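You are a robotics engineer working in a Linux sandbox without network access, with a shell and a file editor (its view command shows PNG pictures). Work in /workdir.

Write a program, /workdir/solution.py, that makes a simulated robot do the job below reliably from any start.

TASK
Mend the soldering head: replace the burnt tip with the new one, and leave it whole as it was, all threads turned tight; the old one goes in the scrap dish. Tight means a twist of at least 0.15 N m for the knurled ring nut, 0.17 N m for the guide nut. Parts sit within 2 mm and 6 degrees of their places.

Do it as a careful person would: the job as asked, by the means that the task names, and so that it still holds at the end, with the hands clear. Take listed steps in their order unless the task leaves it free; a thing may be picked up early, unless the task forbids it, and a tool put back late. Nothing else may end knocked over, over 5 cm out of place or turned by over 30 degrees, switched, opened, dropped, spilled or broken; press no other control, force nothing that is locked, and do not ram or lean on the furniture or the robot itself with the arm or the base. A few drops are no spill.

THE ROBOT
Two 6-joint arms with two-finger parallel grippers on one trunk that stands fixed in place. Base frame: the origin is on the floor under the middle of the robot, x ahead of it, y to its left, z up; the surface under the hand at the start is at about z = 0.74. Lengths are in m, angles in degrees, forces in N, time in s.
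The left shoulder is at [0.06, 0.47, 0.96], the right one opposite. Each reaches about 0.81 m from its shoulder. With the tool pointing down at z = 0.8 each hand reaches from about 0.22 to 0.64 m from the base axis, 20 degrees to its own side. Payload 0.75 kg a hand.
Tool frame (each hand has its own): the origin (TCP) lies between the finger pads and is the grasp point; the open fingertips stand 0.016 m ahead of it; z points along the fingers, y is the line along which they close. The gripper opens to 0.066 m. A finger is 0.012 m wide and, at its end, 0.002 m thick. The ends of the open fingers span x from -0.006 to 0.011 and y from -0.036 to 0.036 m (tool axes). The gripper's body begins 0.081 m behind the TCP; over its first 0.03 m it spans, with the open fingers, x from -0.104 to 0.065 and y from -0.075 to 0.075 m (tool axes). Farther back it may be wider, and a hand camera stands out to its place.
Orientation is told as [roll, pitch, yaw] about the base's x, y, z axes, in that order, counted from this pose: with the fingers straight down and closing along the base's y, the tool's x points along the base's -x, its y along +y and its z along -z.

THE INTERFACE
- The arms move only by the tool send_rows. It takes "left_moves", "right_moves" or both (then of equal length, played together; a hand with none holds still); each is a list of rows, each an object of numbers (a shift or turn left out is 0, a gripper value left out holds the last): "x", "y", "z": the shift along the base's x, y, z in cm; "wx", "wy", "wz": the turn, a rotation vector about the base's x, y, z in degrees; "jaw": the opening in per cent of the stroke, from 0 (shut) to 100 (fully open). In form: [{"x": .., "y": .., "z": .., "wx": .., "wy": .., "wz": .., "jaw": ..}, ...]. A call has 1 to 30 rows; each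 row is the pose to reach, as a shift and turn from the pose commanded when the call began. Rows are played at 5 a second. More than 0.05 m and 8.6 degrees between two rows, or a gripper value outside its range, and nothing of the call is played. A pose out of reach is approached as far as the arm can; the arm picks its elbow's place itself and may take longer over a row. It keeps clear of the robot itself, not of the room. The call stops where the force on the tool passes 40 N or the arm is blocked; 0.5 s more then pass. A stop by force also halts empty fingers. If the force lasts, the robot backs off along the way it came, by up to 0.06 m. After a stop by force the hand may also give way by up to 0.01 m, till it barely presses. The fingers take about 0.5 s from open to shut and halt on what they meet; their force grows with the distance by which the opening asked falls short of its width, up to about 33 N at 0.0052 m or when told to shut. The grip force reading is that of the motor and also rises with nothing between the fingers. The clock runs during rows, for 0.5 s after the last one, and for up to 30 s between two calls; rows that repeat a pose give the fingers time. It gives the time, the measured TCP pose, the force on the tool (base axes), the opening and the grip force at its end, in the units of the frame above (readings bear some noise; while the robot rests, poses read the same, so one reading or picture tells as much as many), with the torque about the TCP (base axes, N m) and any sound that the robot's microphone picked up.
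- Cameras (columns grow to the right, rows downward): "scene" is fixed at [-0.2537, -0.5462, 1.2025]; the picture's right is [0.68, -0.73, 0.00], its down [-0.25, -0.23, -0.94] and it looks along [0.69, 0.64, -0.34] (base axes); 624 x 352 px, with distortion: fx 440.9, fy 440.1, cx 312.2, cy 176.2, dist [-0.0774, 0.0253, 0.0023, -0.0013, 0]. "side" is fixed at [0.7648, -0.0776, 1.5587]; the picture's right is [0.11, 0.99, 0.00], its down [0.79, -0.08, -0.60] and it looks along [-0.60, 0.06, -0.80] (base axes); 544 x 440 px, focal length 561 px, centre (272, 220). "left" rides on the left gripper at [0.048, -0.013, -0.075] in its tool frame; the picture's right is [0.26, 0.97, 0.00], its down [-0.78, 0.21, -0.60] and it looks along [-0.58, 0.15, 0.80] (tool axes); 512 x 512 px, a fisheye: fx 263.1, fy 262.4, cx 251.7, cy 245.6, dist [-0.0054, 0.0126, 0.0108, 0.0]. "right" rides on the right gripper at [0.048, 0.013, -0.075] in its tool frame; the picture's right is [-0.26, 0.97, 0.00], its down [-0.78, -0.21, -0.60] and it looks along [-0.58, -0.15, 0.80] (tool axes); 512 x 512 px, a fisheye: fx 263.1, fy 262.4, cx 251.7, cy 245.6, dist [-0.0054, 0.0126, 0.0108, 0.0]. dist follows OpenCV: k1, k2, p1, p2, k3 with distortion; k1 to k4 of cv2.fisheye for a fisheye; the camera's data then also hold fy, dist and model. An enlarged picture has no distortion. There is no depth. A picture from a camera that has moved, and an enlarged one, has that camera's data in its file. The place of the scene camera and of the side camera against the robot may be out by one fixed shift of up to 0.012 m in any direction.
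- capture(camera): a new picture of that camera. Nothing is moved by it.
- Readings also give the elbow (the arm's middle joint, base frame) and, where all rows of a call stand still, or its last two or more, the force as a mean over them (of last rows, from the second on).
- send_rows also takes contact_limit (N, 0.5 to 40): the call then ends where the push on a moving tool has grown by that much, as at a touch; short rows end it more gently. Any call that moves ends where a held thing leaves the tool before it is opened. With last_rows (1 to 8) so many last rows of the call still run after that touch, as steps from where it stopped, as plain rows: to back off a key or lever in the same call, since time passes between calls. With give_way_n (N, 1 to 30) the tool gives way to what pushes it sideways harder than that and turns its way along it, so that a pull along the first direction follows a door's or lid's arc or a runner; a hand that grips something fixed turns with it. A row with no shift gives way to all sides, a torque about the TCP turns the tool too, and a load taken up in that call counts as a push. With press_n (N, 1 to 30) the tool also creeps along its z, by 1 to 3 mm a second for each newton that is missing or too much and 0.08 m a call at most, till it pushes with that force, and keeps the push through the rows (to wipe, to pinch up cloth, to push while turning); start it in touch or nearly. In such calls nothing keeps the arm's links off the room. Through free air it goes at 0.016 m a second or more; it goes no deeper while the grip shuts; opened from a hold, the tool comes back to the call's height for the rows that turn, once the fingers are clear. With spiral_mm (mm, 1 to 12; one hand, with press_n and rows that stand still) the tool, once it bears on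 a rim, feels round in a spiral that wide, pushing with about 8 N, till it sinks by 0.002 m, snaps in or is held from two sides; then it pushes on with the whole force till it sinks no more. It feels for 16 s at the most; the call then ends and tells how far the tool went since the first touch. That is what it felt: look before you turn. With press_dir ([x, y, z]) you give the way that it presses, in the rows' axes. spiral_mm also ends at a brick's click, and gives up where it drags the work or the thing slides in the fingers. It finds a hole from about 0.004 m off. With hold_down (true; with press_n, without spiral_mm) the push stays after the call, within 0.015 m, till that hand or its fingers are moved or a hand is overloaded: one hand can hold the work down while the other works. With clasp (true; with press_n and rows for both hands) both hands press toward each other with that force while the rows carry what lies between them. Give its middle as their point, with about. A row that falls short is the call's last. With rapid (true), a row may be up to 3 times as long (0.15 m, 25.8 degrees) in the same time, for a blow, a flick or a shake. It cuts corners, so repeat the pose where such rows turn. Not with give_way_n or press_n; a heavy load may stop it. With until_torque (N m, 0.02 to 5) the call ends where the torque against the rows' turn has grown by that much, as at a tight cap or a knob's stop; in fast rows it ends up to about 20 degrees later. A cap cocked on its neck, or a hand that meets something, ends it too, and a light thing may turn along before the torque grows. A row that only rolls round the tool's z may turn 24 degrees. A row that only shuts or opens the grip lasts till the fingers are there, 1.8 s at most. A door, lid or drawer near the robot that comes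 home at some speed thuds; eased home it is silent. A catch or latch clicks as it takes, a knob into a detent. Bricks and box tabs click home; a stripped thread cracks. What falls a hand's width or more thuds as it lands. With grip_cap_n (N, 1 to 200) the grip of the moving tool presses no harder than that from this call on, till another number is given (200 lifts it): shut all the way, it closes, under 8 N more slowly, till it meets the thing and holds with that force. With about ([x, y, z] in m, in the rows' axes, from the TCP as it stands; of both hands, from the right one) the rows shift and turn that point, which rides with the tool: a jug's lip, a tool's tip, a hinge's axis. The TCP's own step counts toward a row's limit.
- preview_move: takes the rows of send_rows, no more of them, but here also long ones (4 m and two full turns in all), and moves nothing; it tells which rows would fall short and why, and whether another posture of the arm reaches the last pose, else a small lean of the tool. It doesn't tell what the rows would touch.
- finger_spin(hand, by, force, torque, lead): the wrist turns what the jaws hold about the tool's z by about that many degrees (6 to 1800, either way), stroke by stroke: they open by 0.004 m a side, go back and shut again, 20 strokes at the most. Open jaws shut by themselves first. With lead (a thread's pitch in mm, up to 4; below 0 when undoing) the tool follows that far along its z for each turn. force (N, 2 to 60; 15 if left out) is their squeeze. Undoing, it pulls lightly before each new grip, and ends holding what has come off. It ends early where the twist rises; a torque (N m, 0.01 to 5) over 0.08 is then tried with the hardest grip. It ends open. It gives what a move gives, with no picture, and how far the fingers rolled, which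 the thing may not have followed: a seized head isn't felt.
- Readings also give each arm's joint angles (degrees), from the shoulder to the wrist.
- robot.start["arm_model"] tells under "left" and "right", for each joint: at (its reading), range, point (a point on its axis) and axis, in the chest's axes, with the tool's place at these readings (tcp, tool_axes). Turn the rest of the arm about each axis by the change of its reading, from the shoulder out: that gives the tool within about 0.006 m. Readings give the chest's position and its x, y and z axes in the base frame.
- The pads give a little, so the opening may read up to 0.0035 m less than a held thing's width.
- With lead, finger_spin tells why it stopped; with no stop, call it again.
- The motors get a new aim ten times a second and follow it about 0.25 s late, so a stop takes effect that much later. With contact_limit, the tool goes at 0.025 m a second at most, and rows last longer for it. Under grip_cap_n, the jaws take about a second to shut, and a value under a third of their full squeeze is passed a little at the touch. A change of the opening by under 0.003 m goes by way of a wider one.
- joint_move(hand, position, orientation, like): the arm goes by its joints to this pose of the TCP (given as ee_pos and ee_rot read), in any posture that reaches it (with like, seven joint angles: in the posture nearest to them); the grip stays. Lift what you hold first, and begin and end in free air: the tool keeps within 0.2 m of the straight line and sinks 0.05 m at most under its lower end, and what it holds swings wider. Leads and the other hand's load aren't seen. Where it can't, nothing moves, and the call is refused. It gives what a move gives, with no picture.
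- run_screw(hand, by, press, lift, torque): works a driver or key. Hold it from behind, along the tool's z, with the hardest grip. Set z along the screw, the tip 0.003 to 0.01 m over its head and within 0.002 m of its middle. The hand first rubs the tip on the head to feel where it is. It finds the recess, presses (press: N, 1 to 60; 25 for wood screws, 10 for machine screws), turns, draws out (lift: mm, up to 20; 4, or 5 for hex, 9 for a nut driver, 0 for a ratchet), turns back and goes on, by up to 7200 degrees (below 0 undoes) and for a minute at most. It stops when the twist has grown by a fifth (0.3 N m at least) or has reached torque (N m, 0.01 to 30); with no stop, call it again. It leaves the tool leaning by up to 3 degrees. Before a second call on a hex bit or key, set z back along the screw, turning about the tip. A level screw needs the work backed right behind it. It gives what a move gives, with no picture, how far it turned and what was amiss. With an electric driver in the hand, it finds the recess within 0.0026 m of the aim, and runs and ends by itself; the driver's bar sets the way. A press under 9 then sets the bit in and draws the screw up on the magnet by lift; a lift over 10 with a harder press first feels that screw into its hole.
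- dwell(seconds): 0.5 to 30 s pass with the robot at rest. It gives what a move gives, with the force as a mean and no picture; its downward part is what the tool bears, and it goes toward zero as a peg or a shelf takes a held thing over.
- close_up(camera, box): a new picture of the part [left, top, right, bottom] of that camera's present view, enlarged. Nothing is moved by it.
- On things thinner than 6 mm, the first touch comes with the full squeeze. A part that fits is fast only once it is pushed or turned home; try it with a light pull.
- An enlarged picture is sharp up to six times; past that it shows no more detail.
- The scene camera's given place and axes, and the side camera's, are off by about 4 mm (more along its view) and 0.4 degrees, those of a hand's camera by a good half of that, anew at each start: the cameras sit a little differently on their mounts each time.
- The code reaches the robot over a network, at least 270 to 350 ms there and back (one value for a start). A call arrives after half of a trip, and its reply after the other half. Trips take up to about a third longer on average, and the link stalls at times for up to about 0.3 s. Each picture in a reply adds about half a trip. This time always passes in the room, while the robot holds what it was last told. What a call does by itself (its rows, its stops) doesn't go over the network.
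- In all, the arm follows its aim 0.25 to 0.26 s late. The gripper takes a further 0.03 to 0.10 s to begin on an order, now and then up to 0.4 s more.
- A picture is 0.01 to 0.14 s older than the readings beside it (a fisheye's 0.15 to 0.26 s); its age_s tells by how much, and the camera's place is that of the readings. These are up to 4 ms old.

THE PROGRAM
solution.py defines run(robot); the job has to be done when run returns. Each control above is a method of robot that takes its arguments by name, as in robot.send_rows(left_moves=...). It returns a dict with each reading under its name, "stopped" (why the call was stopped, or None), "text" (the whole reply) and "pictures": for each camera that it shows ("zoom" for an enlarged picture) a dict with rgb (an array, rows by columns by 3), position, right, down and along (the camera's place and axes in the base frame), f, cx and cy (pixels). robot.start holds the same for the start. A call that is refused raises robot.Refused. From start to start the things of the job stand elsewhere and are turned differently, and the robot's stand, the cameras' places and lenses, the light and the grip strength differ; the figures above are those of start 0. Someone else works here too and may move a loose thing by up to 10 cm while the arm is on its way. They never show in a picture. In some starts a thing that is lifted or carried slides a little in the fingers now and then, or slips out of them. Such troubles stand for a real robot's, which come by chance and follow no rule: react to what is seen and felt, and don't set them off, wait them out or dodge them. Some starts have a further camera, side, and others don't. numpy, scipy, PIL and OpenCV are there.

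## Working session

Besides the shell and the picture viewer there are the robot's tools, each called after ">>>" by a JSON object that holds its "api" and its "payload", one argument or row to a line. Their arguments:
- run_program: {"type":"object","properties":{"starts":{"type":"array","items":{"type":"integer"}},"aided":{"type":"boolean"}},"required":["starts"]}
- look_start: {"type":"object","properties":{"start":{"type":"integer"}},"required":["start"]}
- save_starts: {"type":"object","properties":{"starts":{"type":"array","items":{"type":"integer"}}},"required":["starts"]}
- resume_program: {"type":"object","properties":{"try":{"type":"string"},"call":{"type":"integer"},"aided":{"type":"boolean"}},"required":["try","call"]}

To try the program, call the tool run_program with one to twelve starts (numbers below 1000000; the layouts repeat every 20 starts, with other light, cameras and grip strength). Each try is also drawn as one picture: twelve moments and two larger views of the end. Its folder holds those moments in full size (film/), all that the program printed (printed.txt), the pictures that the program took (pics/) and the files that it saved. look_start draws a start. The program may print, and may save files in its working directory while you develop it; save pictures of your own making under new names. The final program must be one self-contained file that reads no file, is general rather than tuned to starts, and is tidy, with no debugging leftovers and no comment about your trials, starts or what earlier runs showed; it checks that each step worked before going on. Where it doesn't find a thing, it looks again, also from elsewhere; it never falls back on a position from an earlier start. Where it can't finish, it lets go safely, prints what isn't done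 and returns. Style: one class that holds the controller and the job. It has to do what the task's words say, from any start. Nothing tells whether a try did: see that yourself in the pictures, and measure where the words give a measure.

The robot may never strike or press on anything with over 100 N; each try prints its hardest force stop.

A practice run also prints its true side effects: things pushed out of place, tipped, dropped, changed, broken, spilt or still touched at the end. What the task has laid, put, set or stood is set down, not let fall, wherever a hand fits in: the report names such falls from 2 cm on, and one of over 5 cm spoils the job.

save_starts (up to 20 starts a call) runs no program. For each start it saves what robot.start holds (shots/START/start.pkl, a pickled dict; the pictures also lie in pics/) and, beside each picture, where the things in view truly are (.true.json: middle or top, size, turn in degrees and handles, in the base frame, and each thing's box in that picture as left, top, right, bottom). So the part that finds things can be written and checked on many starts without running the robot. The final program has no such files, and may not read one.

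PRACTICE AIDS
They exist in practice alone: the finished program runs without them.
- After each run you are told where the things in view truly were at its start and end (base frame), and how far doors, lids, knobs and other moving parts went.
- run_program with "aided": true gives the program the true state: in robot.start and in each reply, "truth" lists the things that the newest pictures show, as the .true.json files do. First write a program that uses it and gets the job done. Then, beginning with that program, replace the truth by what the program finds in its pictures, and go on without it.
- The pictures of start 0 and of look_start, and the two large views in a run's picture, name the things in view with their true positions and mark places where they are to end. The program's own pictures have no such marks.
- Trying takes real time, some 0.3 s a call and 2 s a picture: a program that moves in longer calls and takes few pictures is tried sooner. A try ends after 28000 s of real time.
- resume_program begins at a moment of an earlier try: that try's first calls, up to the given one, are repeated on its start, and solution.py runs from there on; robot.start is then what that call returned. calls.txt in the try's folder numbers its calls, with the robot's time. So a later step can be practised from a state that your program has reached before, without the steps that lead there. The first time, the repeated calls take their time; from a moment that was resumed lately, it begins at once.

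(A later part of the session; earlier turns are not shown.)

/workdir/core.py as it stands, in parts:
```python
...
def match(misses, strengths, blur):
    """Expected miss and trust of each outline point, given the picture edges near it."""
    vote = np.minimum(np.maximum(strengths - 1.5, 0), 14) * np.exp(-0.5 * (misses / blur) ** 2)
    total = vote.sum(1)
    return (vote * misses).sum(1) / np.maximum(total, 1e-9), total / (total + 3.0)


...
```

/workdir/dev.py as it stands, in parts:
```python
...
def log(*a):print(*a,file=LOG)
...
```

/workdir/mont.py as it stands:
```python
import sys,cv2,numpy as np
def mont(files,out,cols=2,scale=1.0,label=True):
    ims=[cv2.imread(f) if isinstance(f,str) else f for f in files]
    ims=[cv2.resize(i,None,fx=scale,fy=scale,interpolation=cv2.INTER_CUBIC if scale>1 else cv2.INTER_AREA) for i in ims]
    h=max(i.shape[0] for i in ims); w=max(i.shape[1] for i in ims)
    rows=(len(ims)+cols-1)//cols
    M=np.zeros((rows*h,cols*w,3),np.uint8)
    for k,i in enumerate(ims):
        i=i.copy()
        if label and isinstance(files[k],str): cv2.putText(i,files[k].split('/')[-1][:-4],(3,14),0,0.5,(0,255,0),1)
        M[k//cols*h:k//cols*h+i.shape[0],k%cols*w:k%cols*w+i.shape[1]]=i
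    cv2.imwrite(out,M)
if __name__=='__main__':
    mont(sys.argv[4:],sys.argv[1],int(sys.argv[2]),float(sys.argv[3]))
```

```bash
cd /workdir; sed -n 149,310p runs/039_start130/log.txt | cut -c1-200; python mont.py v/a.png 2 1 runs/039_start130/d0114_lz.jpg runs/039_start130/d0124_lz.jpg runs/039_start130/d0117_lz.jpg runs/039_start130/d0119_lz.jpg
```

```text
===== 4 unscrew the ring nut
PLAN turn ring nut left lean 0.0 hd 30
 109 glide    l tcp [  3.64 169.98 944.18] z [ 0.83 -0.89] hd -88.6 gap 32.6 F [-1.9  0.8 -1.8] M [-0.13 -0.08  0.  ] q [ 36.   3. 109.   1.  65. -54.] g 0.0
        miss [-0.27  0.88 -1.9 ]
 110 sweep    l tcp [ -5.38  -4.36 939.53] z [-0.08  0.21] hd -145.9 gap 32.6 F [-0.4  0.  -0.6] M [-0.06  0.04  0.01] q [ 54.  26.  77.   0.  76. -93.] g 0.0
 111 obs lw stand      ok  ag 0.57 n 368 sur 1.1 [ 0.13  0.51 -0.8   0.06  0.03 -0.02] 0.1s
 111 obs lw board      ok  ag 0.74 n 348 sur 1.3 [-0.09 -0.15  0.19 -0.08  0.02 -0.04] 0.1s
 112 glide    l tcp [ -5.3   -6.11 865.24] z [-0.08  0.03] hd -145.8 gap 34.4 F [ 1.4 -1.8  0. ] M [0.09 0.07 0.01] q [ 54.  31.  83.   1.  64. -93.] g 0.0
        miss [0.32 0.75 0.76]
 113 obs lw stand      ok  ag 0.58 n 360 sur 0.8 [-0.14 -0.01 -0.31 -0.01  0.04  0.06] 0.1s
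 113 obs lw board      ok  ag 0.66 n 336 sur 1.5 [ 0.    0.1   0.46 -0.02 -0.01 -0.04] 0.1s
 114 obs lz ring nut   NO  ag 0.43 n 428 sur 2.3 [-0.04  0.08  1.05  0.11  0.12  0.01] 0.1s [ -4.97  -5.38 833.  ] z [0. 0.] yaw 4.1 TRUE[114] [ -5.  -5. 833.] yaw -86.0 tilt 0
!!!!! TROUBLE 114 Trouble('the ring nut is not where it was') ['<lambda>:1638', 'unscrew:1560', 'reach_round:1310']
FIND 114 ring nut
 115 glide    l tcp [ -4.85  -7.27 938.81] z [-0.24  0.05] hd -145.9 gap 34.4 F [-1.3  0.9 -1.2] M [-0.03 -0.1  -0.01] q [ 54.  26.  76.   1.  76. -93.] g 0.0
        miss [0.67 0.83 3.19]
 116 sweep    l tcp [ -4.75  -4.17 939.72] z [-0.17  0.19] hd -54.0 gap 34.4 F [ 3.2 -2.6  0.1] M [ 0.19  0.14 -0.04] q [54. 26. 77.  1. 76. -2.] g 0.1
 117 gap      l tcp [ -4.35  -4.37 939.81] z [-0.03  0.17] hd -54.0 gap 65.9 F [-0.8  1.9 -2.2] M [-0.18 -0.04  0.02] q [54. 26. 77.  1. 76. -2.] g 0.1
 118 obs lw stand      ok  ag 0.52 n 410 sur 1.5 [-0.46 -0.42  0.08 -0.07 -0.04 -0.14] 0.1s
 118 obs lw board      ok  ag 0.70 n 436 sur 1.0 [-0.16  0.04 -0.07 -0.01  0.03  0.04] 0.1s
 119 obs lz ring nut   ok  ag 0.72 n 309 sur 2.2 [ 0.14  0.15 -3.74  0.01 -0.09  0.  ] 0.1s [ -4.97  -5.11 834.73] z [-0.08 -0.01] yaw 4.1 TRUE[119] [ -5.  -5. 833.] yaw -86.0 tilt 0
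FOUND 119 ring nut stand [ -4.97  -5.11 834.73] z [-0.08 -0.01] yaw 4.1 tilt 0 TRUE[119] [ -5.  -5. 833.] yaw -86.0 tilt 0
PLAN turn ring nut left lean 0.0 hd 30
 120 sweep    l tcp [ -4.96  -6.02 942.36] z [ 0.13 -0.13] hd -146.0 gap 65.9 F [ 3.  -3.3  1.6] M [0.11 0.11 0.02] q [ 54.  26.  77.   1.  76. -93.] g 0.1
 121 obs lw stand      ok  ag 0.59 n 404 sur 0.8 [ 0.34  0.29 -0.08  0.03 -0.01  0.06] 0.0s
 121 obs lw board      ok  ag 0.75 n 369 sur 0.6 [-0.02  0.03  0.25 -0.   -0.01  0.02] 0.0s
 122 glide    l tcp [ -5.73  -4.45 866.78] z [0.   0.13] hd -146.0 gap 34.0 F [-2.   3.  -1.2] M [-0.16 -0.09  0.04] q [ 54.  30.  84.   0.  64. -93.] g 0.2
        miss [ 0.81 -0.96 -0.78]
 123 obs lw stand      ok  ag 0.56 n 368 sur 1.0 [-0.23 -0.08 -0.42 -0.01  0.03  0.05] 0.1s
 123 obs lw board      ok  ag 0.68 n 341 sur 1.2 [ 0.04  0.09  0.37 -0.01 -0.04 -0.04] 0.1s
 124 obs lz ring nut   NO  ag 0.44 n 427 sur 3.1 [ 0.34 -0.04  0.06  0.14  1.36  0.  ] 0.1s [ -4.96  -5.15 834.73] z [-0.07 -0.02] yaw 4.1 TRUE[124] [ -5.  -5. 833.] yaw -86.0 tilt 0
!!!!! TROUBLE 124 Trouble('the ring nut is not where it was') ['<lambda>:1638', 'unscrew:1560', 'reach_round:1310']
FIND 124 ring nut
 125 glide    l tcp [ -5.48  -4.85 942.27] z [ 0.06 -0.05] hd -146.2 gap 34.0 F [-1.8  2.4 -1.7] M [-0.2  -0.05 -0.02] q [ 54.  25.  77.   1.  76. -94.] g 0.2
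        miss [ 0.53  0.06 -0.21]
 126 sweep    l tcp [ -4.78  -5.45 940.8 ] z [-0.05  0.22] hd -54.0 gap 34.0 F [-1.3  1.2 -1.8] M [-0.12 -0.04  0.01] q [54. 26. 76.  1. 76. -1.] g 0.1
 127 gap      l tcp [ -4.58  -5.46 941.  ] z [-0.05  0.22] hd -54.0 gap 65.9 F [-0.3  0.7 -1.9] M [-0.14 -0.07 -0.01] q [54. 26. 76.  1. 76. -1.] g 0.1
 128 obs lw stand      ok  ag 0.55 n 403 sur 1.1 [ 0.32 -0.18  0.13 -0.03 -0.13 -0.1 ] 0.1s
 128 obs lw board      ok  ag 0.70 n 431 sur 1.3 [-0.18  0.09 -0.08  0.    0.06  0.01] 0.1s
 129 obs lz ring nut   ok  ag 0.72 n 307 sur 2.2 [-0.11  0.13 -3.8   0.03 -0.17 -0.01] 0.1s [ -5.15  -5.18 834.66] z [-0.16 -0.04] yaw 4.1 TRUE[129] [ -5.  -5. 833.] yaw -86.0 tilt 0
FOUND 129 ring nut stand [ -5.15  -5.18 834.66] z [-0.16 -0.04] yaw 4.1 tilt 0 TRUE[129] [ -5.  -5. 833.] yaw -86.0 tilt 0
PLAN turn ring nut left lean 0.0 hd 30
 130 sweep    l tcp [ -4.62  -5.65 942.3 ] z [ 0.14 -0.07] hd -145.9 gap 65.9 F [-0.2  1.3 -0.9] M [-0.02  0.03  0.03] q [ 54.  26.  77.   0.  76. -93.] g 0.1
 131 obs lw stand      ok  ag 0.57 n 404 sur 0.7 [-0.03  0.32  0.03  0.03  0.04  0.07] 0.1s
 131 obs lw board      ok  ag 0.74 n 370 sur 0.4 [ 0.03 -0.03  0.08 -0.01 -0.03 -0.  ] 0.1s
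 132 glide    l tcp [ -4.26  -5.77 866.29] z [0.01 0.05] hd -146.0 gap 34.0 F [-1.   1.6 -0.8] M [0.07 0.   0.02] q [ 54.  31.  84.   0.  64. -93.] g 0.1
        miss [-0.62  0.33 -0.29]
 133 obs lw stand      ok  ag 0.58 n 361 sur 1.0 [ 0.16 -0.38 -0.24 -0.06 -0.    0.06] 0.1s
 133 obs lw board      ok  ag 0.67 n 339 sur 1.4 [ 0.02  0.08  0.45 -0.   -0.01 -0.03] 0.0s
 134 obs lz ring nut   NO  ag 0.42 n 429 sur 1.5 [ 0.45  0.01  0.09  0.04  0.3  -0.01] 0.1s [ -5.14  -5.22 834.65] z [-0.16 -0.05] yaw 4.2 TRUE[134] [ -5.  -5. 833.] yaw -86.0 tilt 0
!!!!! TROUBLE 134 Trouble('the ring nut is not where it was') ['<lambda>:1638', 'unscrew:1560', 'reach_round:1310']
FIND 134 ring nut
 135 glide    l tcp [ -5.04  -6.18 941.66] z [ 0.06 -0.09] hd -145.8 gap 34.0 F [-1.4  2.3 -0.2] M [-0.1  -0.09 -0.01] q [ 54.  26.  77.   1.  76. -93.] g 0.1
        miss [ 1.14 -0.08  0.5 ]
 136 sweep    l tcp [ -5.95  -3.87 941.1 ] z [-0.27  0.15] hd -53.9 gap 34.0 F [-0.7  1.7 -2. ] M [0.09 0.16 0.01] q [54. 26. 77.  1. 76. -1.] g 0.1
 137 gap      l tcp [ -5.45  -3.98 941.39] z [-0.14  0.13] hd -54.1 gap 65.9 F [-1.   1.2 -1.3] M [0.14 0.12 0.04] q [54. 26. 77.  1. 76. -2.] g 0.0
 138 obs lw stand      ok  ag 0.54 n 409 sur 0.9 [ 0.24  0.15  0.07  0.01 -0.09 -0.11] 0.1s
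 138 obs lw board      ok  ag 0.70 n 435 sur 1.3 [-0.13  0.02 -0.28  0.    0.06  0.01] 0.1s
 139 obs lz ring nut   ok  ag 0.75 n 309 sur 2.3 [-0.13 -0.06 -3.94  0.12 -0.16  0.01] 0.1s [ -5.13  -5.36 834.59] z [-0.14 -0.13] yaw 4.2 TRUE[139] [ -5.  -5. 833.] yaw -86.0 tilt 0
FOUND 139 ring nut stand [ -5.13  -5.36 834.59] z [-0.14 -0.13] yaw 4.2 tilt 0 TRUE[139] [ -5.  -5. 833.] yaw -86.0 tilt 0
PLAN turn ring nut left lean 0.0 hd 30
 140 sweep    l tcp [ -4.    -6.22 942.09] z [ 0.1  -0.06] hd -146.1 gap 65.9 F [ 3.  -2.9 -0.1] M [ 0.22  0.05 -0.01] q [ 54.  26.  76.   0.  76. -94.] g 0.0
 141 obs lw stand      ok  ag 0.59 n 401 sur 0.7 [-0.39  0.02 -0.11 -0.    0.09  0.04] 0.1s
 141 obs lw board      ok  ag 0.76 n 359 sur 0.6 [-0.01 -0.02  0.13  0.   -0.02  0.05] 0.1s
 142 glide    l tcp [ -4.56  -4.79 865.84] z [0.1 0. ] hd -145.7 gap 34.0 F [ 1.8 -0.9 -0.7] M [-0.01  0.01 -0.01] q [ 54.  30.  84.   0.  64. -93.] g 0.0
        miss [-0.3  -0.66  0.16]
 143 obs lw stand      ok  ag 0.57 n 356 sur 0.6 [ 0.19 -0.07 -0.11 -0.02 -0.    0.04] 0.1s
 143 obs lw board      ok  ag 0.65 n 338 sur 1.4 [ 0.03  0.1   0.42  0.02 -0.01 -0.04] 0.0s
 144 obs lz ring nut   ok  ag 0.50 n 427 sur 1.5 [ 0.09 -0.29 -1.22  0.3   0.23 -0.  ] 0.1s [ -4.94  -5.53 833.69] z [-0.01 -0.29] yaw 4.2 TRUE[144] [ -5.  -5. 833.] yaw -86.0 tilt 0
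 144 settle 1.5 calls 0 [-0.62 -0.08 -2.9   0.27 -0.04 -0.09] -> [-0.62 -0.08 -2.9   0.27 -0.04 -0.09]
 145 glide    l tcp [ -4.34  -5.46 844.69] z [ 0.07 -0.01] hd -145.7 gap 34.0 F [-3.   4.5 -1.1] M [-0.18 -0.06  0.01] q [ 54.  32.  85.   1.  61. -93.] g 0.1
        miss [-0.52 -0.   -1.19]
 145 settle 0.6 calls 0 [-0.52 -0.   -1.19  0.01  0.07 -0.18] -> [-0.52 -0.   -1.19  0.01  0.07 -0.18]
 150 obs lw stand      ok  ag 0.58 n 337 sur 0.3 [-0.2  -0.18 -0.04  0.01 -0.01  0.06] 0.1s
 150 obs lw board      ok  ag 0.58 n 309 sur 1.2 [-0.05  0.06  0.31 -0.   -0.   -0.01] 0.1s
 151 obs lz ring nut   ok  ag 0.59 n 436 sur 0.6 [-0.12  0.07 -0.17  0.05  0.09  0.01] 0.1s [ -5.07  -5.69 834.66] z [ 0.04 -0.31] yaw 4.2 TRUE[151] [ -5.  -5. 834.] yaw 137.0 tilt 0
 155 settle 0.7 calls 4 [-1.3   0.96 -1.06  0.45  0.2   0.06] -> [ 0.48  0.39 -0.65  0.21 -0.04 -0.01]
 159 obs lw stand      ok  ag 0.61 n 349 sur 0.6 [ 0.21  0.01 -0.14 -0.01 -0.01  0.09] 0.1s
 159 obs lw board      ok  ag 0.61 n 306 sur 1.0 [ 0.12  0.01  0.22 -0.   -0.02  0.02] 0.1s
 160 obs lz ring nut   ok  ag 0.56 n 438 sur 0.5 [-0.07 -0.06 -0.26  0.08  0.13  0.  ] 0.1s [ -4.97  -5.67 835.64] z [ 0.09 -0.33] yaw 4.3 TRUE[160] [ -5.  -5. 835.] yaw -43.0 tilt 0
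 161 settle 0.7 calls 1 [-1.26 -0.17 -1.64  0.06  0.06 -0.32] -> [ 0.37  0.11 -1.37  0.04 -0.17  0.08]
 165 obs lw stand      ok  ag 0.60 n 349 sur 0.4 [-0.2   0.09 -0.08  0.01 -0.01 -0.02] 0.1s
 165 obs lw board      ok  ag 0.61 n 310 sur 1.1 [-0.09  0.03  0.24  0.    0.01 -0.  ] 0.1s
 166 obs lz ring nut   ok  ag 0.58 n 439 sur 0.2 [-0.02  0.03 -0.15  0.02  0.    0.01] 0.1s [ -5.03  -5.58 836.58] z [ 0.1  -0.34] yaw 4.3 TRUE[166] [ -5.  -5. 836.] yaw 138.0 tilt 0
 169 settle 0.7 calls 3 [ 0.73 -0.03 -1.58  0.28 -0.59 -0.17] -> [ 0.21  0.7  -0.78  0.41 -0.19  0.27]
 171 obs lw stand      ok  ag 0.59 n 352 sur 0.6 [-0.14 -0.14 -0.15  0.   -0.02  0.  ] 0.1s
 171 obs lw board      ok  ag 0.59 n 305 sur 0.6 [-0.07 -0.04  0.1  -0.   -0.   -0.  ] 0.1s
 172 obs lz ring nut   ok  ag 0.58 n 438 sur 0.9 [-0.08  0.08 -0.33 -0.12 -0.09 -0.02] 0.1s [ -5.07  -5.61 836.74] z [ 0.1  -0.31] yaw 4.3 TRUE[172] [ -5.  -5. 837.] yaw -40.0 tilt 0
 172 settle 0.7 calls 0 [-0.46 -0.   -1.18  0.34 -0.24 -0.17] -> [-0.46 -0.   -1.18  0.34 -0.24 -0.17]
 174 obs lw stand      ok  ag 0.60 n 348 sur 0.6 [-0.03 -0.07 -0.14  0.   -0.02  0.  ] 0.1s
 174 obs lw board      ok  ag 0.60 n 309 sur 0.6 [-0.03 -0.04  0.13 -0.01 -0.   -0.  ] 0.0s
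 175 obs lz ring nut   ok  ag 0.58 n 443 sur 0.4 [ 0.    0.05  0.02 -0.09 -0.05 -0.  ] 0.1s [ -5.02  -5.61 837.12] z [ 0.1 -0.3] yaw 4.3 TRUE[175] [ -5.  -5. 837.] yaw 139.0 tilt 0
 175 settle 0.7 calls 0 [-0.45  0.28 -1.65  0.33 -0.16 -0.2 ] -> [-0.45  0.28 -1.65  0.33 -0.16 -0.2 ]
MARK 5 176 t 395.3 wall 07:11:31
===== 5 take off the sleeve and the ring nut
TAKES sleeve 20 0.1s
PLAN sleeve left lean 0 tool 0 side 0
 177 glide    l tcp [ -5.45  -4.88 942.64] z [-0.18 -0.15] hd -145.7 gap 33.7 F [-1.   1.3 -1.1] M [-0.06  0.   -0.01] q [ 54.  25.  77.   1.  76. -93.] g 0.1
        miss [ 0.56 -0.65 -0.53]
 178 sweep    l tcp [ -4.03  -8.29 941.18] z [-0.17  0.21] hd -55.8 gap 33.7 F [-0.7  0.9 -0.5] M [-0.05 -0.08  0.02] q [54. 26. 76.  1. 77. -3.] g 0.0
 179 obs lw stand      ok  ag 0.58 n 331 sur 1.0 [ 0.57 -0.2   0.16 -0.04 -0.13 -0.13] 0.1s
 179 obs lw board      ok  ag 0.72 n 377 sur 1.1 [-0.16 -0.04 -0.24  0.01  0.05 -0.03] 0.1s
 180 glide    l tcp [ -3.32  -8.58 896.12] z [ 0.03 -0.06] hd -55.7 gap 25.9 F [ 2.2 -3.4  0. ] M [ 0.08  0.15 -0.02] q [54. 29. 81.  1. 69. -3.] g 0.1
        miss [ 0.17  0.53 -1.12]
 181 obs lw stand      ok  ag 0.59 n 346 sur 0.8 [-0.    0.14 -0.18  0.01 -0.06 -0.07] 0.1s
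 181 obs lw board      ok  ag 0.67 n 349 sur 0.6 [-0.01  0.08 -0.12  0.02  0.01  0.04] 0.1s
 182 obs lz sleeve     ok  ag 0.69 n 170 sur 2.2 [ 0.2   0.38  0.62 -0.14  0.16 -0.01] 0.1s [ -4.59  -5.62 852.03] z [0. 0.] yaw -55.8 TRUE[182] [ -4.  -5. 852.] yaw -84.0 tilt 0
 182 settle 1.5 calls 0 [ 0.35  0.28 -4.32  0.15  0.18 -0.04] -> [ 0.35  0.28 -4.32  0.15  0.18 -0.04]
 183 glide    l tcp [ -3.41  -8.27 872.89] z [0.06 0.04] hd -55.7 gap 25.9 F [ 1.  -0.6  0.1] M [ 0.07  0.08 -0.01] q [54. 31. 82.  0. 65. -3.] g 0.2
        miss [0.5  0.16 0.13]
 183 settle 0.6 calls 0 [ 0.5   0.16  0.13 -0.04  0.06 -0.06] -> [ 0.5   0.16  0.13 -0.04  0.06 -0.06]
 184 gap      l tcp [ -3.41  -8.47 873.09] z [0.06 0.04] hd -55.8 gap 11.5 F [-1.7  1.   0.4] M [-0.1  -0.01  0.01] q [54. 31. 82.  0. 65. -3.] g 12.5
 185 glide    l tcp [ -4.45  -6.37 881.03] z [-0.77  1.17] hd -55.7 gap 11.5 F [  2.8  -3.  -10.4] M [-0.04 -0.06  0.  ] q [54. 30. 81.  0. 68. -3.] g 8.6
        miss [ 1.2  -2.29 14.06]
 186 glide    l tcp [ -3.09  -8.67 874.69] z [0.15 0.1 ] hd -55.6 gap 11.5 F [ 1.6 -2.6  2.7] M [0.21 0.12 0.  ] q [54. 30. 82.  0. 66. -3.] g 9.2
        miss [-0.33  0.19 -1.6 ]
 187 gap      l tcp [ -2.51  -9.48 874.55] z [ 0.37 -0.24] hd -55.6 gap 26.6 F [ 0.5  0.5 -2. ] M [-0.15 -0.02  0.  ] q [54. 30. 82.  0. 65. -3.] g 0.1
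PLAN turn ring nut left lean 0.0 hd 30
 188 glide    l tcp [ -1.4  -10.7  946.29] z [ 0.52 -0.61] hd -55.6 gap 26.6 F [ 2.3 -3.7  0.5] M [0.09 0.12 0.03] q [54. 26. 75.  0. 76. -3.] g 0.0
        miss [-1.13  1.28 -4.14]
 189 sweep    l tcp [ -4.19  -5.67 945.61] z [ 0.5  -0.39] hd -145.6 gap 26.6 F [-0.1 -0.6 -0.1] M [-0.14 -0.03  0.  ] q [ 54.  25.  77.   0.  76. -93.] g 0.1
 190 obs lw stand      ok  ag 0.57 n 364 sur 0.7 [-0.48  0.19 -0.18  0.02  0.1   0.05] 0.1s
 190 obs lw board      ok  ag 0.74 n 341 sur 0.9 [-0.02 -0.14  0.18 -0.03 -0.01  0.04] 0.1s
 191 glide    l tcp [ -4.79  -5.63 868.3 ] z [ 0.11 -0.09] hd -145.7 gap 34.4 F [-0.8  1.5  0.3] M [0.02 0.11 0.01] q [ 54.  30.  84.   0.  64. -93.] g 0.0
        miss [-0.06  0.09 -2.3 ]
 192 obs lw stand      ok  ag 0.57 n 363 sur 0.7 [-0.05 -0.34  0.02 -0.04  0.03  0.06] 0.1s
 192 obs lw board      ok  ag 0.70 n 338 sur 1.1 [ 0.03  0.02  0.35 -0.   -0.03 -0.02] 0.1s
 193 obs lz ring nut   ok  ag 0.57 n 423 sur 1.0 [-0.28 -0.46 -0.4  -0.09  0.63 -0.  ] 0.1s [ -5.01  -5.53 837.35] z [ 0.42 -0.43] yaw -55.8 TRUE[193] [ -5.  -5. 837.] yaw 134.0 tilt 0
 194 settle 1.5 calls 1 [-0.72  0.39 -5.56  0.29  0.14  0.01] -> [-0.07  0.14  0.01  0.1   0.02  0.09]
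 195 glide    l tcp [ -4.12  -5.56 843.05] z [0.12 0.08] hd -145.9 gap 34.4 F [ 2.8 -1.7 -0.7] M [0.01 0.06 0.03] q [ 54.  33.  85.   0.  61. -93.] g 0.1
        miss [-0.73 -0.02  0.45]
 197 settle 0.6 calls 2 [-0.73 -0.02  0.45 -0.08  0.12  0.12] -> [-0.1  -0.12  0.75 -0.11 -0.02  0.12]
 200 obs lw stand      ok  ag 0.59 n 354 sur 0.9 [ 0.04  0.18 -0.27  0.02 -0.03  0.14] 0.1s
 200 obs lw board      ok  ag 0.59 n 307 sur 0.8 [ 0.02  0.21  0.15  0.03 -0.   -0.01] 0.1s
 201 obs lz ring nut   ok  ag 0.58 n 438 sur 1.4 [ 0.34  0.02 -0.07  0.12 -0.18 -0.01] 0.1s [ -4.8   -5.81 837.48] z [ 0.33 -0.38] yaw -55.6 TRUE[201] [ -4.  -6. 837.] yaw -5.0 tilt 0
 204 settle 0.7 calls 3 [-1.27  1.47 -0.23  0.64  0.26  0.05] -> [0.1  0.29 0.14 0.22 0.03 0.15]
 206 obs lw stand      ok  ag 0.57 n 351 sur 0.4 [-0.3  -0.07 -0.02  0.01 -0.02 -0.01] 0.1s
 206 obs lw board      ok  ag 0.60 n 306 sur 1.0 [-0.17 -0.04  0.15 -0.    0.01  0.  ] 0.1s
 207 obs lz ring nut   ok  ag 0.59 n 439 sur 0.6 [ 0.03  0.06 -0.09  0.07 -0.18 -0.01] 0.1s [ -4.82  -5.83 837.36] z [ 0.28 -0.33] yaw -55.6 TRUE[207] [ -4.  -5. 837.] yaw 174.0 tilt 0
 208 settle 0.7 calls 1 [-1.99  0.73 -1.51  0.41  0.3  -0.13] -> [-0.12  0.3  -1.4   0.2  -0.12  0.24]
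!!!!! TROUBLE 208 Trouble('the sleeve was stuck') ['bare_tip:1481', 'shelve:1477', 'carry:1455', 'take:1797', 'take:1344']
TAKES sleeve 20 0.1s
PLAN sleeve left lean 0 tool 0 side -0
 209 glide    l tcp [ -5.44  -6.31 943.21] z [-0.11 -0.3 ] hd -145.9 gap 33.7 F [-0.1 -0.7 -0.4] M [-0.04  0.04 -0.03] q [ 54.  25.  77.   1.  76. -93.] g 0.0
        miss [ 0.74  0.36 -1.1 ]
 210 sweep    l tcp [ -2.83  -7.33 941.51] z [-0.37  0.48] hd -55.7 gap 33.7 F [-1.4  2.2 -2.2] M [-0.1  -0.15 -0.03] q [54. 27. 75.  1. 77. -3.] g 0.1
 211 obs lw stand      ok  ag 0.56 n 327 sur 0.9 [ 0.32  0.11 -0.07  0.   -0.1  -0.11] 0.0s
 211 obs lw board      ok  ag 0.70 n 375 sur 1.1 [-0.12 -0.15 -0.3  -0.01  0.04 -0.03] 0.0s
 212 glide    l tcp [ -2.05  -8.35 896.2 ] z [-0.05  0.24] hd -55.6 gap 25.9 F [ 2.5 -2.7 -0.1] M [0.12 0.14 0.04] q [54. 29. 80.  0. 69. -3.] g 0.0
        miss [-0.83 -0.01 -1.29]
 213 obs lw stand      ok  ag 0.59 n 333 sur 0.7 [-0.05  0.11 -0.07  0.   -0.05 -0.06] 0.0s
 213 obs lw board      ok  ag 0.68 n 350 sur 0.4 [-0.02  0.09  0.05  0.01  0.01  0.  ] 0.0s
 214 obs lz sleeve     ok  ag 0.71 n 183 sur 1.0 [-0.32  0.03  0.7  -0.07 -0.15  0.  ] 0.1s [ -4.61  -5.72 852.09] z [ 0.25 -0.12] yaw -55.7 TRUE[214] [ -5.  -5. 852.] yaw -90.0 tilt 0
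 214 settle 1.5 calls 0 [-1.21  0.16 -4.21 -0.04  0.16 -0.07] -> [-1.21  0.16 -4.21 -0.04  0.16 -0.07]
 215 glide    l tcp [ -2.89  -8.7  872.62] z [-0.21  0.02] hd -55.6 gap 25.9 F [ 0.6 -2.  -0.4] M [ 0.01  0.02 -0.02] q [54. 31. 82.  1. 65. -3.] g 0.0
        miss [0.06 0.47 0.46]
 215 settle 0.6 calls 0 [ 0.06  0.47  0.46  0.1   0.04 -0.06] -> [ 0.06  0.47  0.46  0.1   0.04 -0.06]
 216 gap      l tcp [ -2.49  -8.4  872.82] z [-0.13  0.08] hd -55.7 gap 11.5 F [ 0.6 -2.2  0.5] M [-0.01  0.04  0.01] q [54. 31. 82.  1. 66. -3.] g 13.4
!!!!! TROUBLE 217 Trouble('the sleeve left the fingers') ['bare_tip:1481', 'shelve:1477', 'carry:1455', 'take:1797', 'take:1336', 'glide:1778', 'glide:867', 'follow:1782', 'follow:850', 'send:1786', '
FIND 217 sleeve
  STOP 218 send_rows stopped in row 6 (left hand): the held thing left the tool; the commanded pose is now the measured one
!!!!! TROUBLE 218 Trouble('the left arm was stopped in row 6 (left hand): the held thing left the tool; the commanded pose is now the measured one')[ WARN:0@0.011] global loadsave.cpp:275 findDecoder imread_('runs/039_start130/d0117_lz.jpg'): can't open/read file: check file path/integrity
Traceback (most recent call last):
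  File "/workdir/mont.py", line 14, in <module>
    mont(sys.argv[4:],sys.argv[1],int(sys.argv[2]),float(sys.argv[3]))
    ~~~~^^^^^^^^^^^^^^^^^^^^^^^^^^^^^^^^^^^^^^^^^^^^^^^^^^^^^^^^^^^^^^
  File "/workdir/mont.py", line 4, in mont
    ims=[cv2.resize(i,None,fx=scale,fy=scale,interpolation=cv2.INTER_CUBIC if scale>1 else cv2.INTER_AREA) for i in ims]
         ~~~~~~~~~~^^^^^^^^^^^^^^^^^^^^^^^^^^^^^^^^^^^^^^^^^^^^^^^^^^^^^^^^^^^^^^^^^^^^^^^^^^^^^^^^^^^^^^^
cv2.error: OpenCV(4.12.0) /io/opencv/modules/imgproc/src/resize.cpp:4208: error: (-215:Assertion failed) !ssize.empty() in function 'resize'
```

View /workdir/v/a.png

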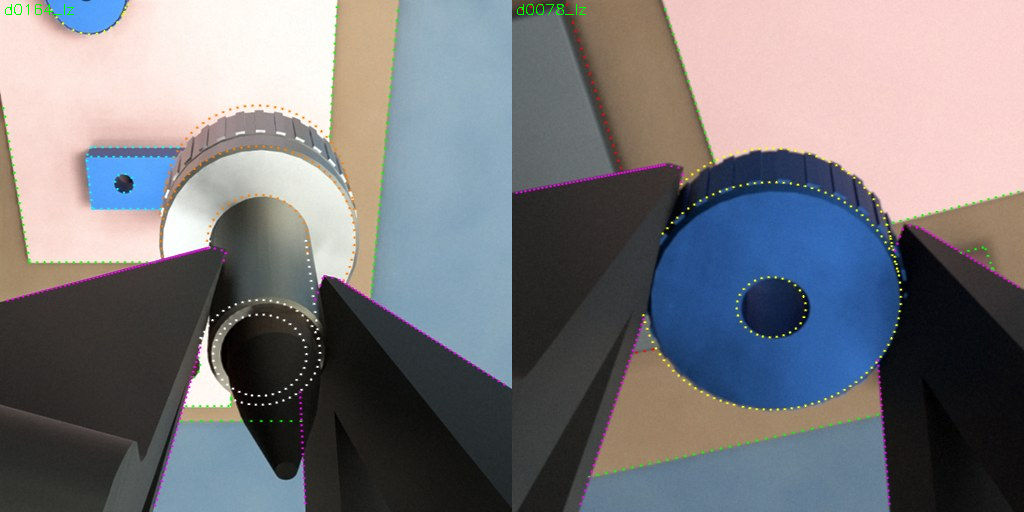

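```bash
cd /workdir; python mont.py v/a.png 2 1 runs/039_start130/d0114_lz.jpg runs/039_start130/d0124_lz.jpg runs/039_start130/d0144_lz.jpg runs/039_start130/d0119_lz.jpg; sed -n 305,320p runs/039_start130/log.txt | cut -c1-250
```

```text
 215 settle 0.6 calls 0 [ 0.06  0.47  0.46  0.1   0.04 -0.06] -> [ 0.06  0.47  0.46  0.1   0.04 -0.06]
 216 gap      l tcp [ -2.49  -8.4  872.82] z [-0.13  0.08] hd -55.7 gap 11.5 F [ 0.6 -2.2  0.5] M [-0.01  0.04  0.01] q [54. 31. 82.  1. 66. -3.] g 13.4
!!!!! TROUBLE 217 Trouble('the sleeve left the fingers') ['bare_tip:1481', 'shelve:1477', 'carry:1455', 'take:1797', 'take:1336', 'glide:1778', 'glide:867', 'follow:1782', 'follow:850', 'send:1786', 'send:832', 'lose:1320']
FIND 217 sleeve
  STOP 218 send_rows stopped in row 6 (left hand): the held thing left the tool; the commanded pose is now the measured one
!!!!! TROUBLE 218 Trouble('the left arm was stopped in row 6 (left hand): the held thing left the tool; the commanded pose is now the measured one')
FIND 218 sleeve
 220 sweep    l tcp [ -3.96  -7.5  941.7 ] z [ 0.04 -0.06] hd -54.4 gap 0.0 F [ 1.1 -1.1 -0.1] M [-0.09 -0.02  0.04] q [54. 26. 76.  0. 76. -2.] g 24.9
 221 gap      l tcp [ -4.17  -7.6  941.79] z [-0.04 -0.11] hd -54.3 gap 65.9 F [ 1.6 -2.2 -0.9] M [-0.06  0.03  0.01] q [54. 26. 76.  1. 76. -2.] g 0.0
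 222 obs lw stand      ok  ag 0.55 n 413 sur 0.9 [-0.04 -0.22  0.14 -0.04 -0.05 -0.06] 0.1s
 222 obs lw board      ok  ag 0.69 n 426 sur 1.2 [-0.13 -0.14 -0.16 -0.03  0.03  0.02] 0.1s
 223 obs lz sleeve     ok  ag 0.66 n 170 sur 0.4 [-0.18 -0.02  0.11  0.56  0.59  0.  ] 0.1s [ -4.82  -5.69 852.05] z [ 0.63 -0.51] yaw 4.3 TRUE[223] [ -4.  -5. 852.] yaw -93.0 tilt 0
FOUND 223 sleeve stand [ -4.82  -5.69 852.05] z [ 0.63 -0.51] yaw 4.3 tilt 1 TRUE[223] [ -4.  -5. 852.] yaw -93.0 tilt 0
TAKES sleeve 20 0.1s
PLAN sleeve left lean 0 tool 1 side -0
 224 sweep    l tcp [ -3.09  -7.35 941.38] z [-0.72  0.59] hd -40.7 gap 65.9 F [-1.1  1.4 -2.1] M [-0.1  -0.05  0.01] q [54. 27. 75.  1. 77. 12.] g 0.1
```

View /workdir/v/a.png

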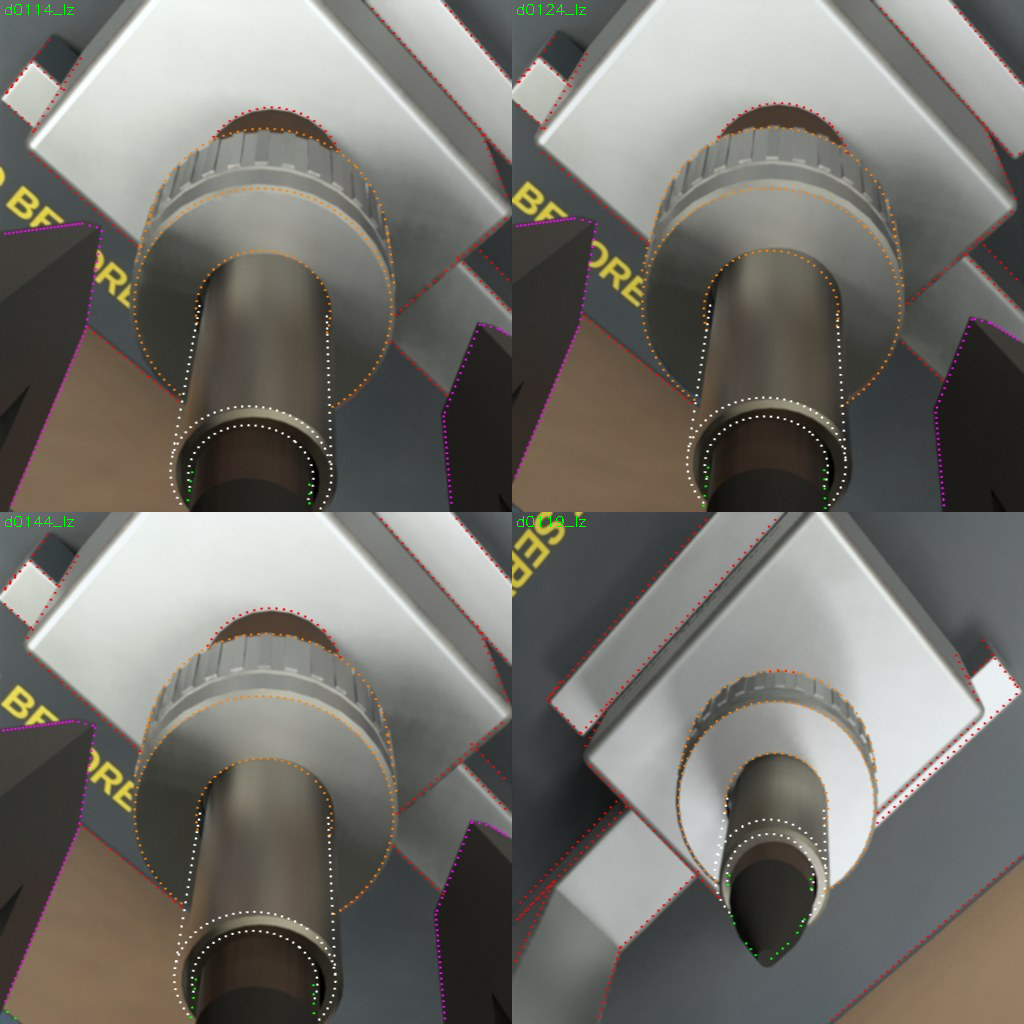

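```bash
cd /workdir; cat > t32.py <<'E'
import glob,re,collections,numpy as np
D=collections.defaultdict(list)
for f in sorted(glob.glob('runs/03[1-9]_*/log.txt')+glob.glob('runs/04*/log.txt')):
    step=0;find=False;held=False;L=open(f).read().split('\n')
    for l in L:
        if l.startswith('====='):step=int(l.split()[1])
        if l.startswith('FIND'):find=True
        if l.startswith('FOUND') or 'not found' in l:find=False
        if l.startswith('PLAN put'):held=True
        if ' gap ' in l[:12] or 'TROUBLE' in l:held=False
        m=re.match(r'\s*(\d+) obs .z (.{10}) (ok |NO ) ag (\S+) n (\d+) sur (\S+)',l)
        if m and not find and m[2].strip() not in('left','right'):
            ctx='held' if held else 'probe' if step==5 and m[2].startswith('burnt') else 'rest'
            D[m[2],ctx].append((float(m[4]),int(m[5]),float(m[6]),m[3],f[5:17],step,m[1]))
for k,v in sorted(D.items()):
    a=np.array([x[0] for x in v]);n=np.array([x[1] for x in v])
    print(k,len(v),'ag pct',np.percentile(a,[0,2,10,50,90]).round(2),'n',np.percentile(n,[0,2,10,50,90]))
    seen=set();out=[]
    for x in sorted(v):
        if (x[4],x[5]) not in seen and x[0]<0.56:seen.add((x[4],x[5]));out.append('%.2f/%d%s %s:%d@%s'%(x[0],x[1],x[3][0],x[4],x[5],x[6]))
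    print('     ',' | '.join(out[:30]))
E
python t32.py
```

```text
('burnt tip ', 'held') 104 ag pct [0.08 0.12 0.2  0.71 0.76] n [ 24.    24.06  26.    83.   180.7 ]
      0.08/77N 036_start115:14@224 | 0.16/138N 036_start115:6@193
('burnt tip ', 'probe') 70 ag pct [0.   0.03 0.1  0.14 0.73] n [ 0.    8.74 25.   29.   31.1 ]
      0.00/0N 033_start61/:5@188 | 0.00/0N 033_start77/:5@181 | 0.08/30N 033_start66/:5@158 | 0.08/31N 039_start141:5@220 | 0.08/31N 032_start25/:5@182 | 0.10/27N 032_start21/:5@178 | 0.10/29N 032_start49/:5@169 | 0.10/30N 034_start96/:5@150 | 0.10/30N 034_start83/:5@197 | 0.11/29N 033_start60/:5@184 | 0.11/29N 034_start80/:5@188 | 0.11/29N 038_start124:5@336 | 0.11/30N 039_start171:5@179 | 0.11/30N 033_start68/:5@159 | 0.11/31N 032_start53/:5@183 | 0.11/32N 034_start98/:5@170 | 0.12/27N 036_start109:5@170 | 0.12/29N 039_start122:5@186 | 0.12/31N 034_start88/:5@218 | 0.12/32N 032_start52/:5@173 | 0.13/26N 034_start89/:5@163 | 0.13/28N 033_start64/:5@163 | 0.13/29N 032_start27/:5@175 | 0.13/30N 034_start81/:5@188 | 0.13/31N 034_start94/:5@167 | 0.13/32N 033_start63/:5@157 | 0.14/26N 033_start62/:5@192 | 0.14/27N 036_start100:5@169 | 0.14/28N 039_start135:5@197 | 0.14/28N 034_start82/:5@154
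('burnt tip ', 'rest') 147 ag pct [0.33 0.39 0.56 0.72 0.82] n [ 26.    29.84  47.   117.   206.  ]
      0.33/212N 036_start100:6@196 | 0.36/210N 034_start80/:6@214 | 0.39/204N 034_start89/:6@227 | 0.39/211N 033_start60/:6@216 | 0.42/210N 032_start52/:6@199 | 0.42/212N 036_start109:6@202 | 0.45/212N 032_start49/:6@195 | 0.46/210o 032_start53/:6@216 | 0.46/214o 036_start113:6@201 | 0.49/103o 036_start112:6@197 | 0.49/162o 033_start71/:6@323 | 0.51/189o 032_start21/:6@206 | 0.54/129o 039_start135:6@223 | 0.55/42o 036_start115:6@177
('guide nut ', 'held') 134 ag pct [0.42 0.45 0.6  0.66 0.71] n [276.   366.94 387.   421.   433.  ]
      0.42/391N 039_start135:2@78
('guide nut ', 'rest') 1265 ag pct [0.   0.55 0.58 0.64 0.71] n [ 54. 399. 436. 455. 460.]
      0.00/449N 039_start135:11@374 | 0.00/451N 039_start134:11@358 | 0.03/447N 032_start45/:11@379 | 0.06/461N 036_start111:1@48 | 0.38/444N 036_start111:2@58 | 0.39/439N 037_start111:2@59 | 0.45/452o 033_start67/:11@396 | 0.52/455o 034_start89/:1@43 | 0.53/444o 034_start84/:11@602 | 0.53/448o 031_start0/l:12@413 | 0.53/459o 034_start84/:12@618 | 0.54/447o 036_start100:12@382 | 0.54/456o 031_start38/:12@364 | 0.54/456o 036_start116:12@429 | 0.54/456o 032_start54/:12@366 | 0.55/445o 033_start60/:12@406 | 0.55/455o 036_start112:12@419 | 0.55/456o 039_start130:12@498 | 0.55/457o 034_start80/:1@24 | 0.55/458o 038_start120:1@40 | 0.55/462o 039_start128:12@461
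('new tip   ', 'held') 62 ag pct [0.65 0.67 0.72 0.76 0.78] n [ 95.    95.22 100.   126.5  141.9 ]
      
('new tip   ', 'rest') 204 ag pct [0.   0.   0.7  0.78 0.81] n [  0.    0.   11.   74.  124.7]
      0.00/0N 036_start102:13@427 | 0.00/0N 036_start112:13@473 | 0.26/89N 033_start68/:7@238
('ring nut  ', 'held') 2 ag pct [0.5  0.5  0.5  0.5  0.51] n [415.   415.02 415.1  415.5  415.9 ]
      0.50/415o 034_start84/:9@447
('ring nut  ', 'rest') 847 ag pct [0.   0.5  0.56 0.63 0.72] n [157. 390. 406. 440. 446.]
      0.00/316N 034_start81/:9@530 | 0.10/420N 034_start84/:9@392 | 0.42/429N 039_start130:4@134 | 0.48/425o 034_start89/:4@108 | 0.48/431o 031_start22/:4@94 | 0.48/432o 033_start62/:9@303 | 0.48/445o 036_start105:4@113 | 0.49/402o 036_start116:4@106 | 0.50/390o 038_start124:5@298 | 0.50/418o 036_start112:4@106 | 0.50/428o 031_start38/:9@241 | 0.50/432o 034_start89/:9@305 | 0.51/429o 034_start91/:4@123 | 0.51/431o 033_start61/:4@120 | 0.51/432o 032_start25/:9@275 | 0.51/435o 039_start122:4@121 | 0.51/436o 039_start128:4@115 | 0.51/437o 033_start78/:4@105 | 0.52/406o 033_start71/:4@227 | 0.52/426o 039_start135:4@128 | 0.52/427o 038_start120:4@172 | 0.52/427o 036_start115:4@109 | 0.52/429o 033_start61/:9@279 | 0.52/429o 039_start130:9@369 | 0.53/423o 038_start120:5@227 | 0.53/425o 036_start112:9@281 | 0.53/430o 039_start126:4@117 | 0.53/432o 039_start123:4@118 | 0.53/435o 031_start31/:9@278 | 0.53/436o 032_start28/:9@277
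('sleeve    ', 'held') 188 ag pct [0.08 0.12 0.38 0.72 0.76] n [163.   201.88 249.   256.   262.  ]
      0.08/172N 039_start126:13@210 | 0.11/449N 039_start126:5@191 | 0.16/245N 034_start83/:8@574 | 0.46/226o 034_start86/:8@250 | 0.46/235N 036_start103:5@187 | 0.51/256o 036_start116:5@156 | 0.53/257o 034_start81/:8@270 | 0.55/247o 033_start67/:5@166
('sleeve    ', 'rest') 343 ag pct [0.02 0.22 0.65 0.74 0.8 ] n [ 70.   166.68 180.   228.   257.  ]
      0.02/249N 034_start83/:8@377 | 0.03/241N 034_start86/:8@278 | 0.04/259N 031_start25/:5@166 | 0.06/258N 031_start28/:8@255 | 0.22/165N 034_start84/:8@380 | 0.52/242o 034_start88/:5@188 | 0.53/235o 036_start116:5@163 | 0.54/257o 032_start25/:5@145 | 0.55/233o 033_start67/:5@173 | 0.55/236o 039_start141:5@190
('wire guide', 'held') 154 ag pct [0.21 0.34 0.45 0.64 0.71] n [448.   518.12 582.5  676.   714.  ]
      0.21/649N 034_start89/:10@383 | 0.25/448N 034_start89/:13@480 | 0.39/530N 033_start60/:10@352 | 0.44/509N 033_start66/:10@358 | 0.44/522N 034_start82/:10@318
('wire guide', 'rest') 310 ag pct [0.12 0.55 0.62 0.7  0.76] n [339.   510.18 531.   612.   656.1 ]
      0.12/506N 033_start71/:3@165 | 0.28/528N 034_start84/:10@525 | 0.41/611N 031_start27/:3@97 | 0.55/670o 031_start38/:10@299
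```

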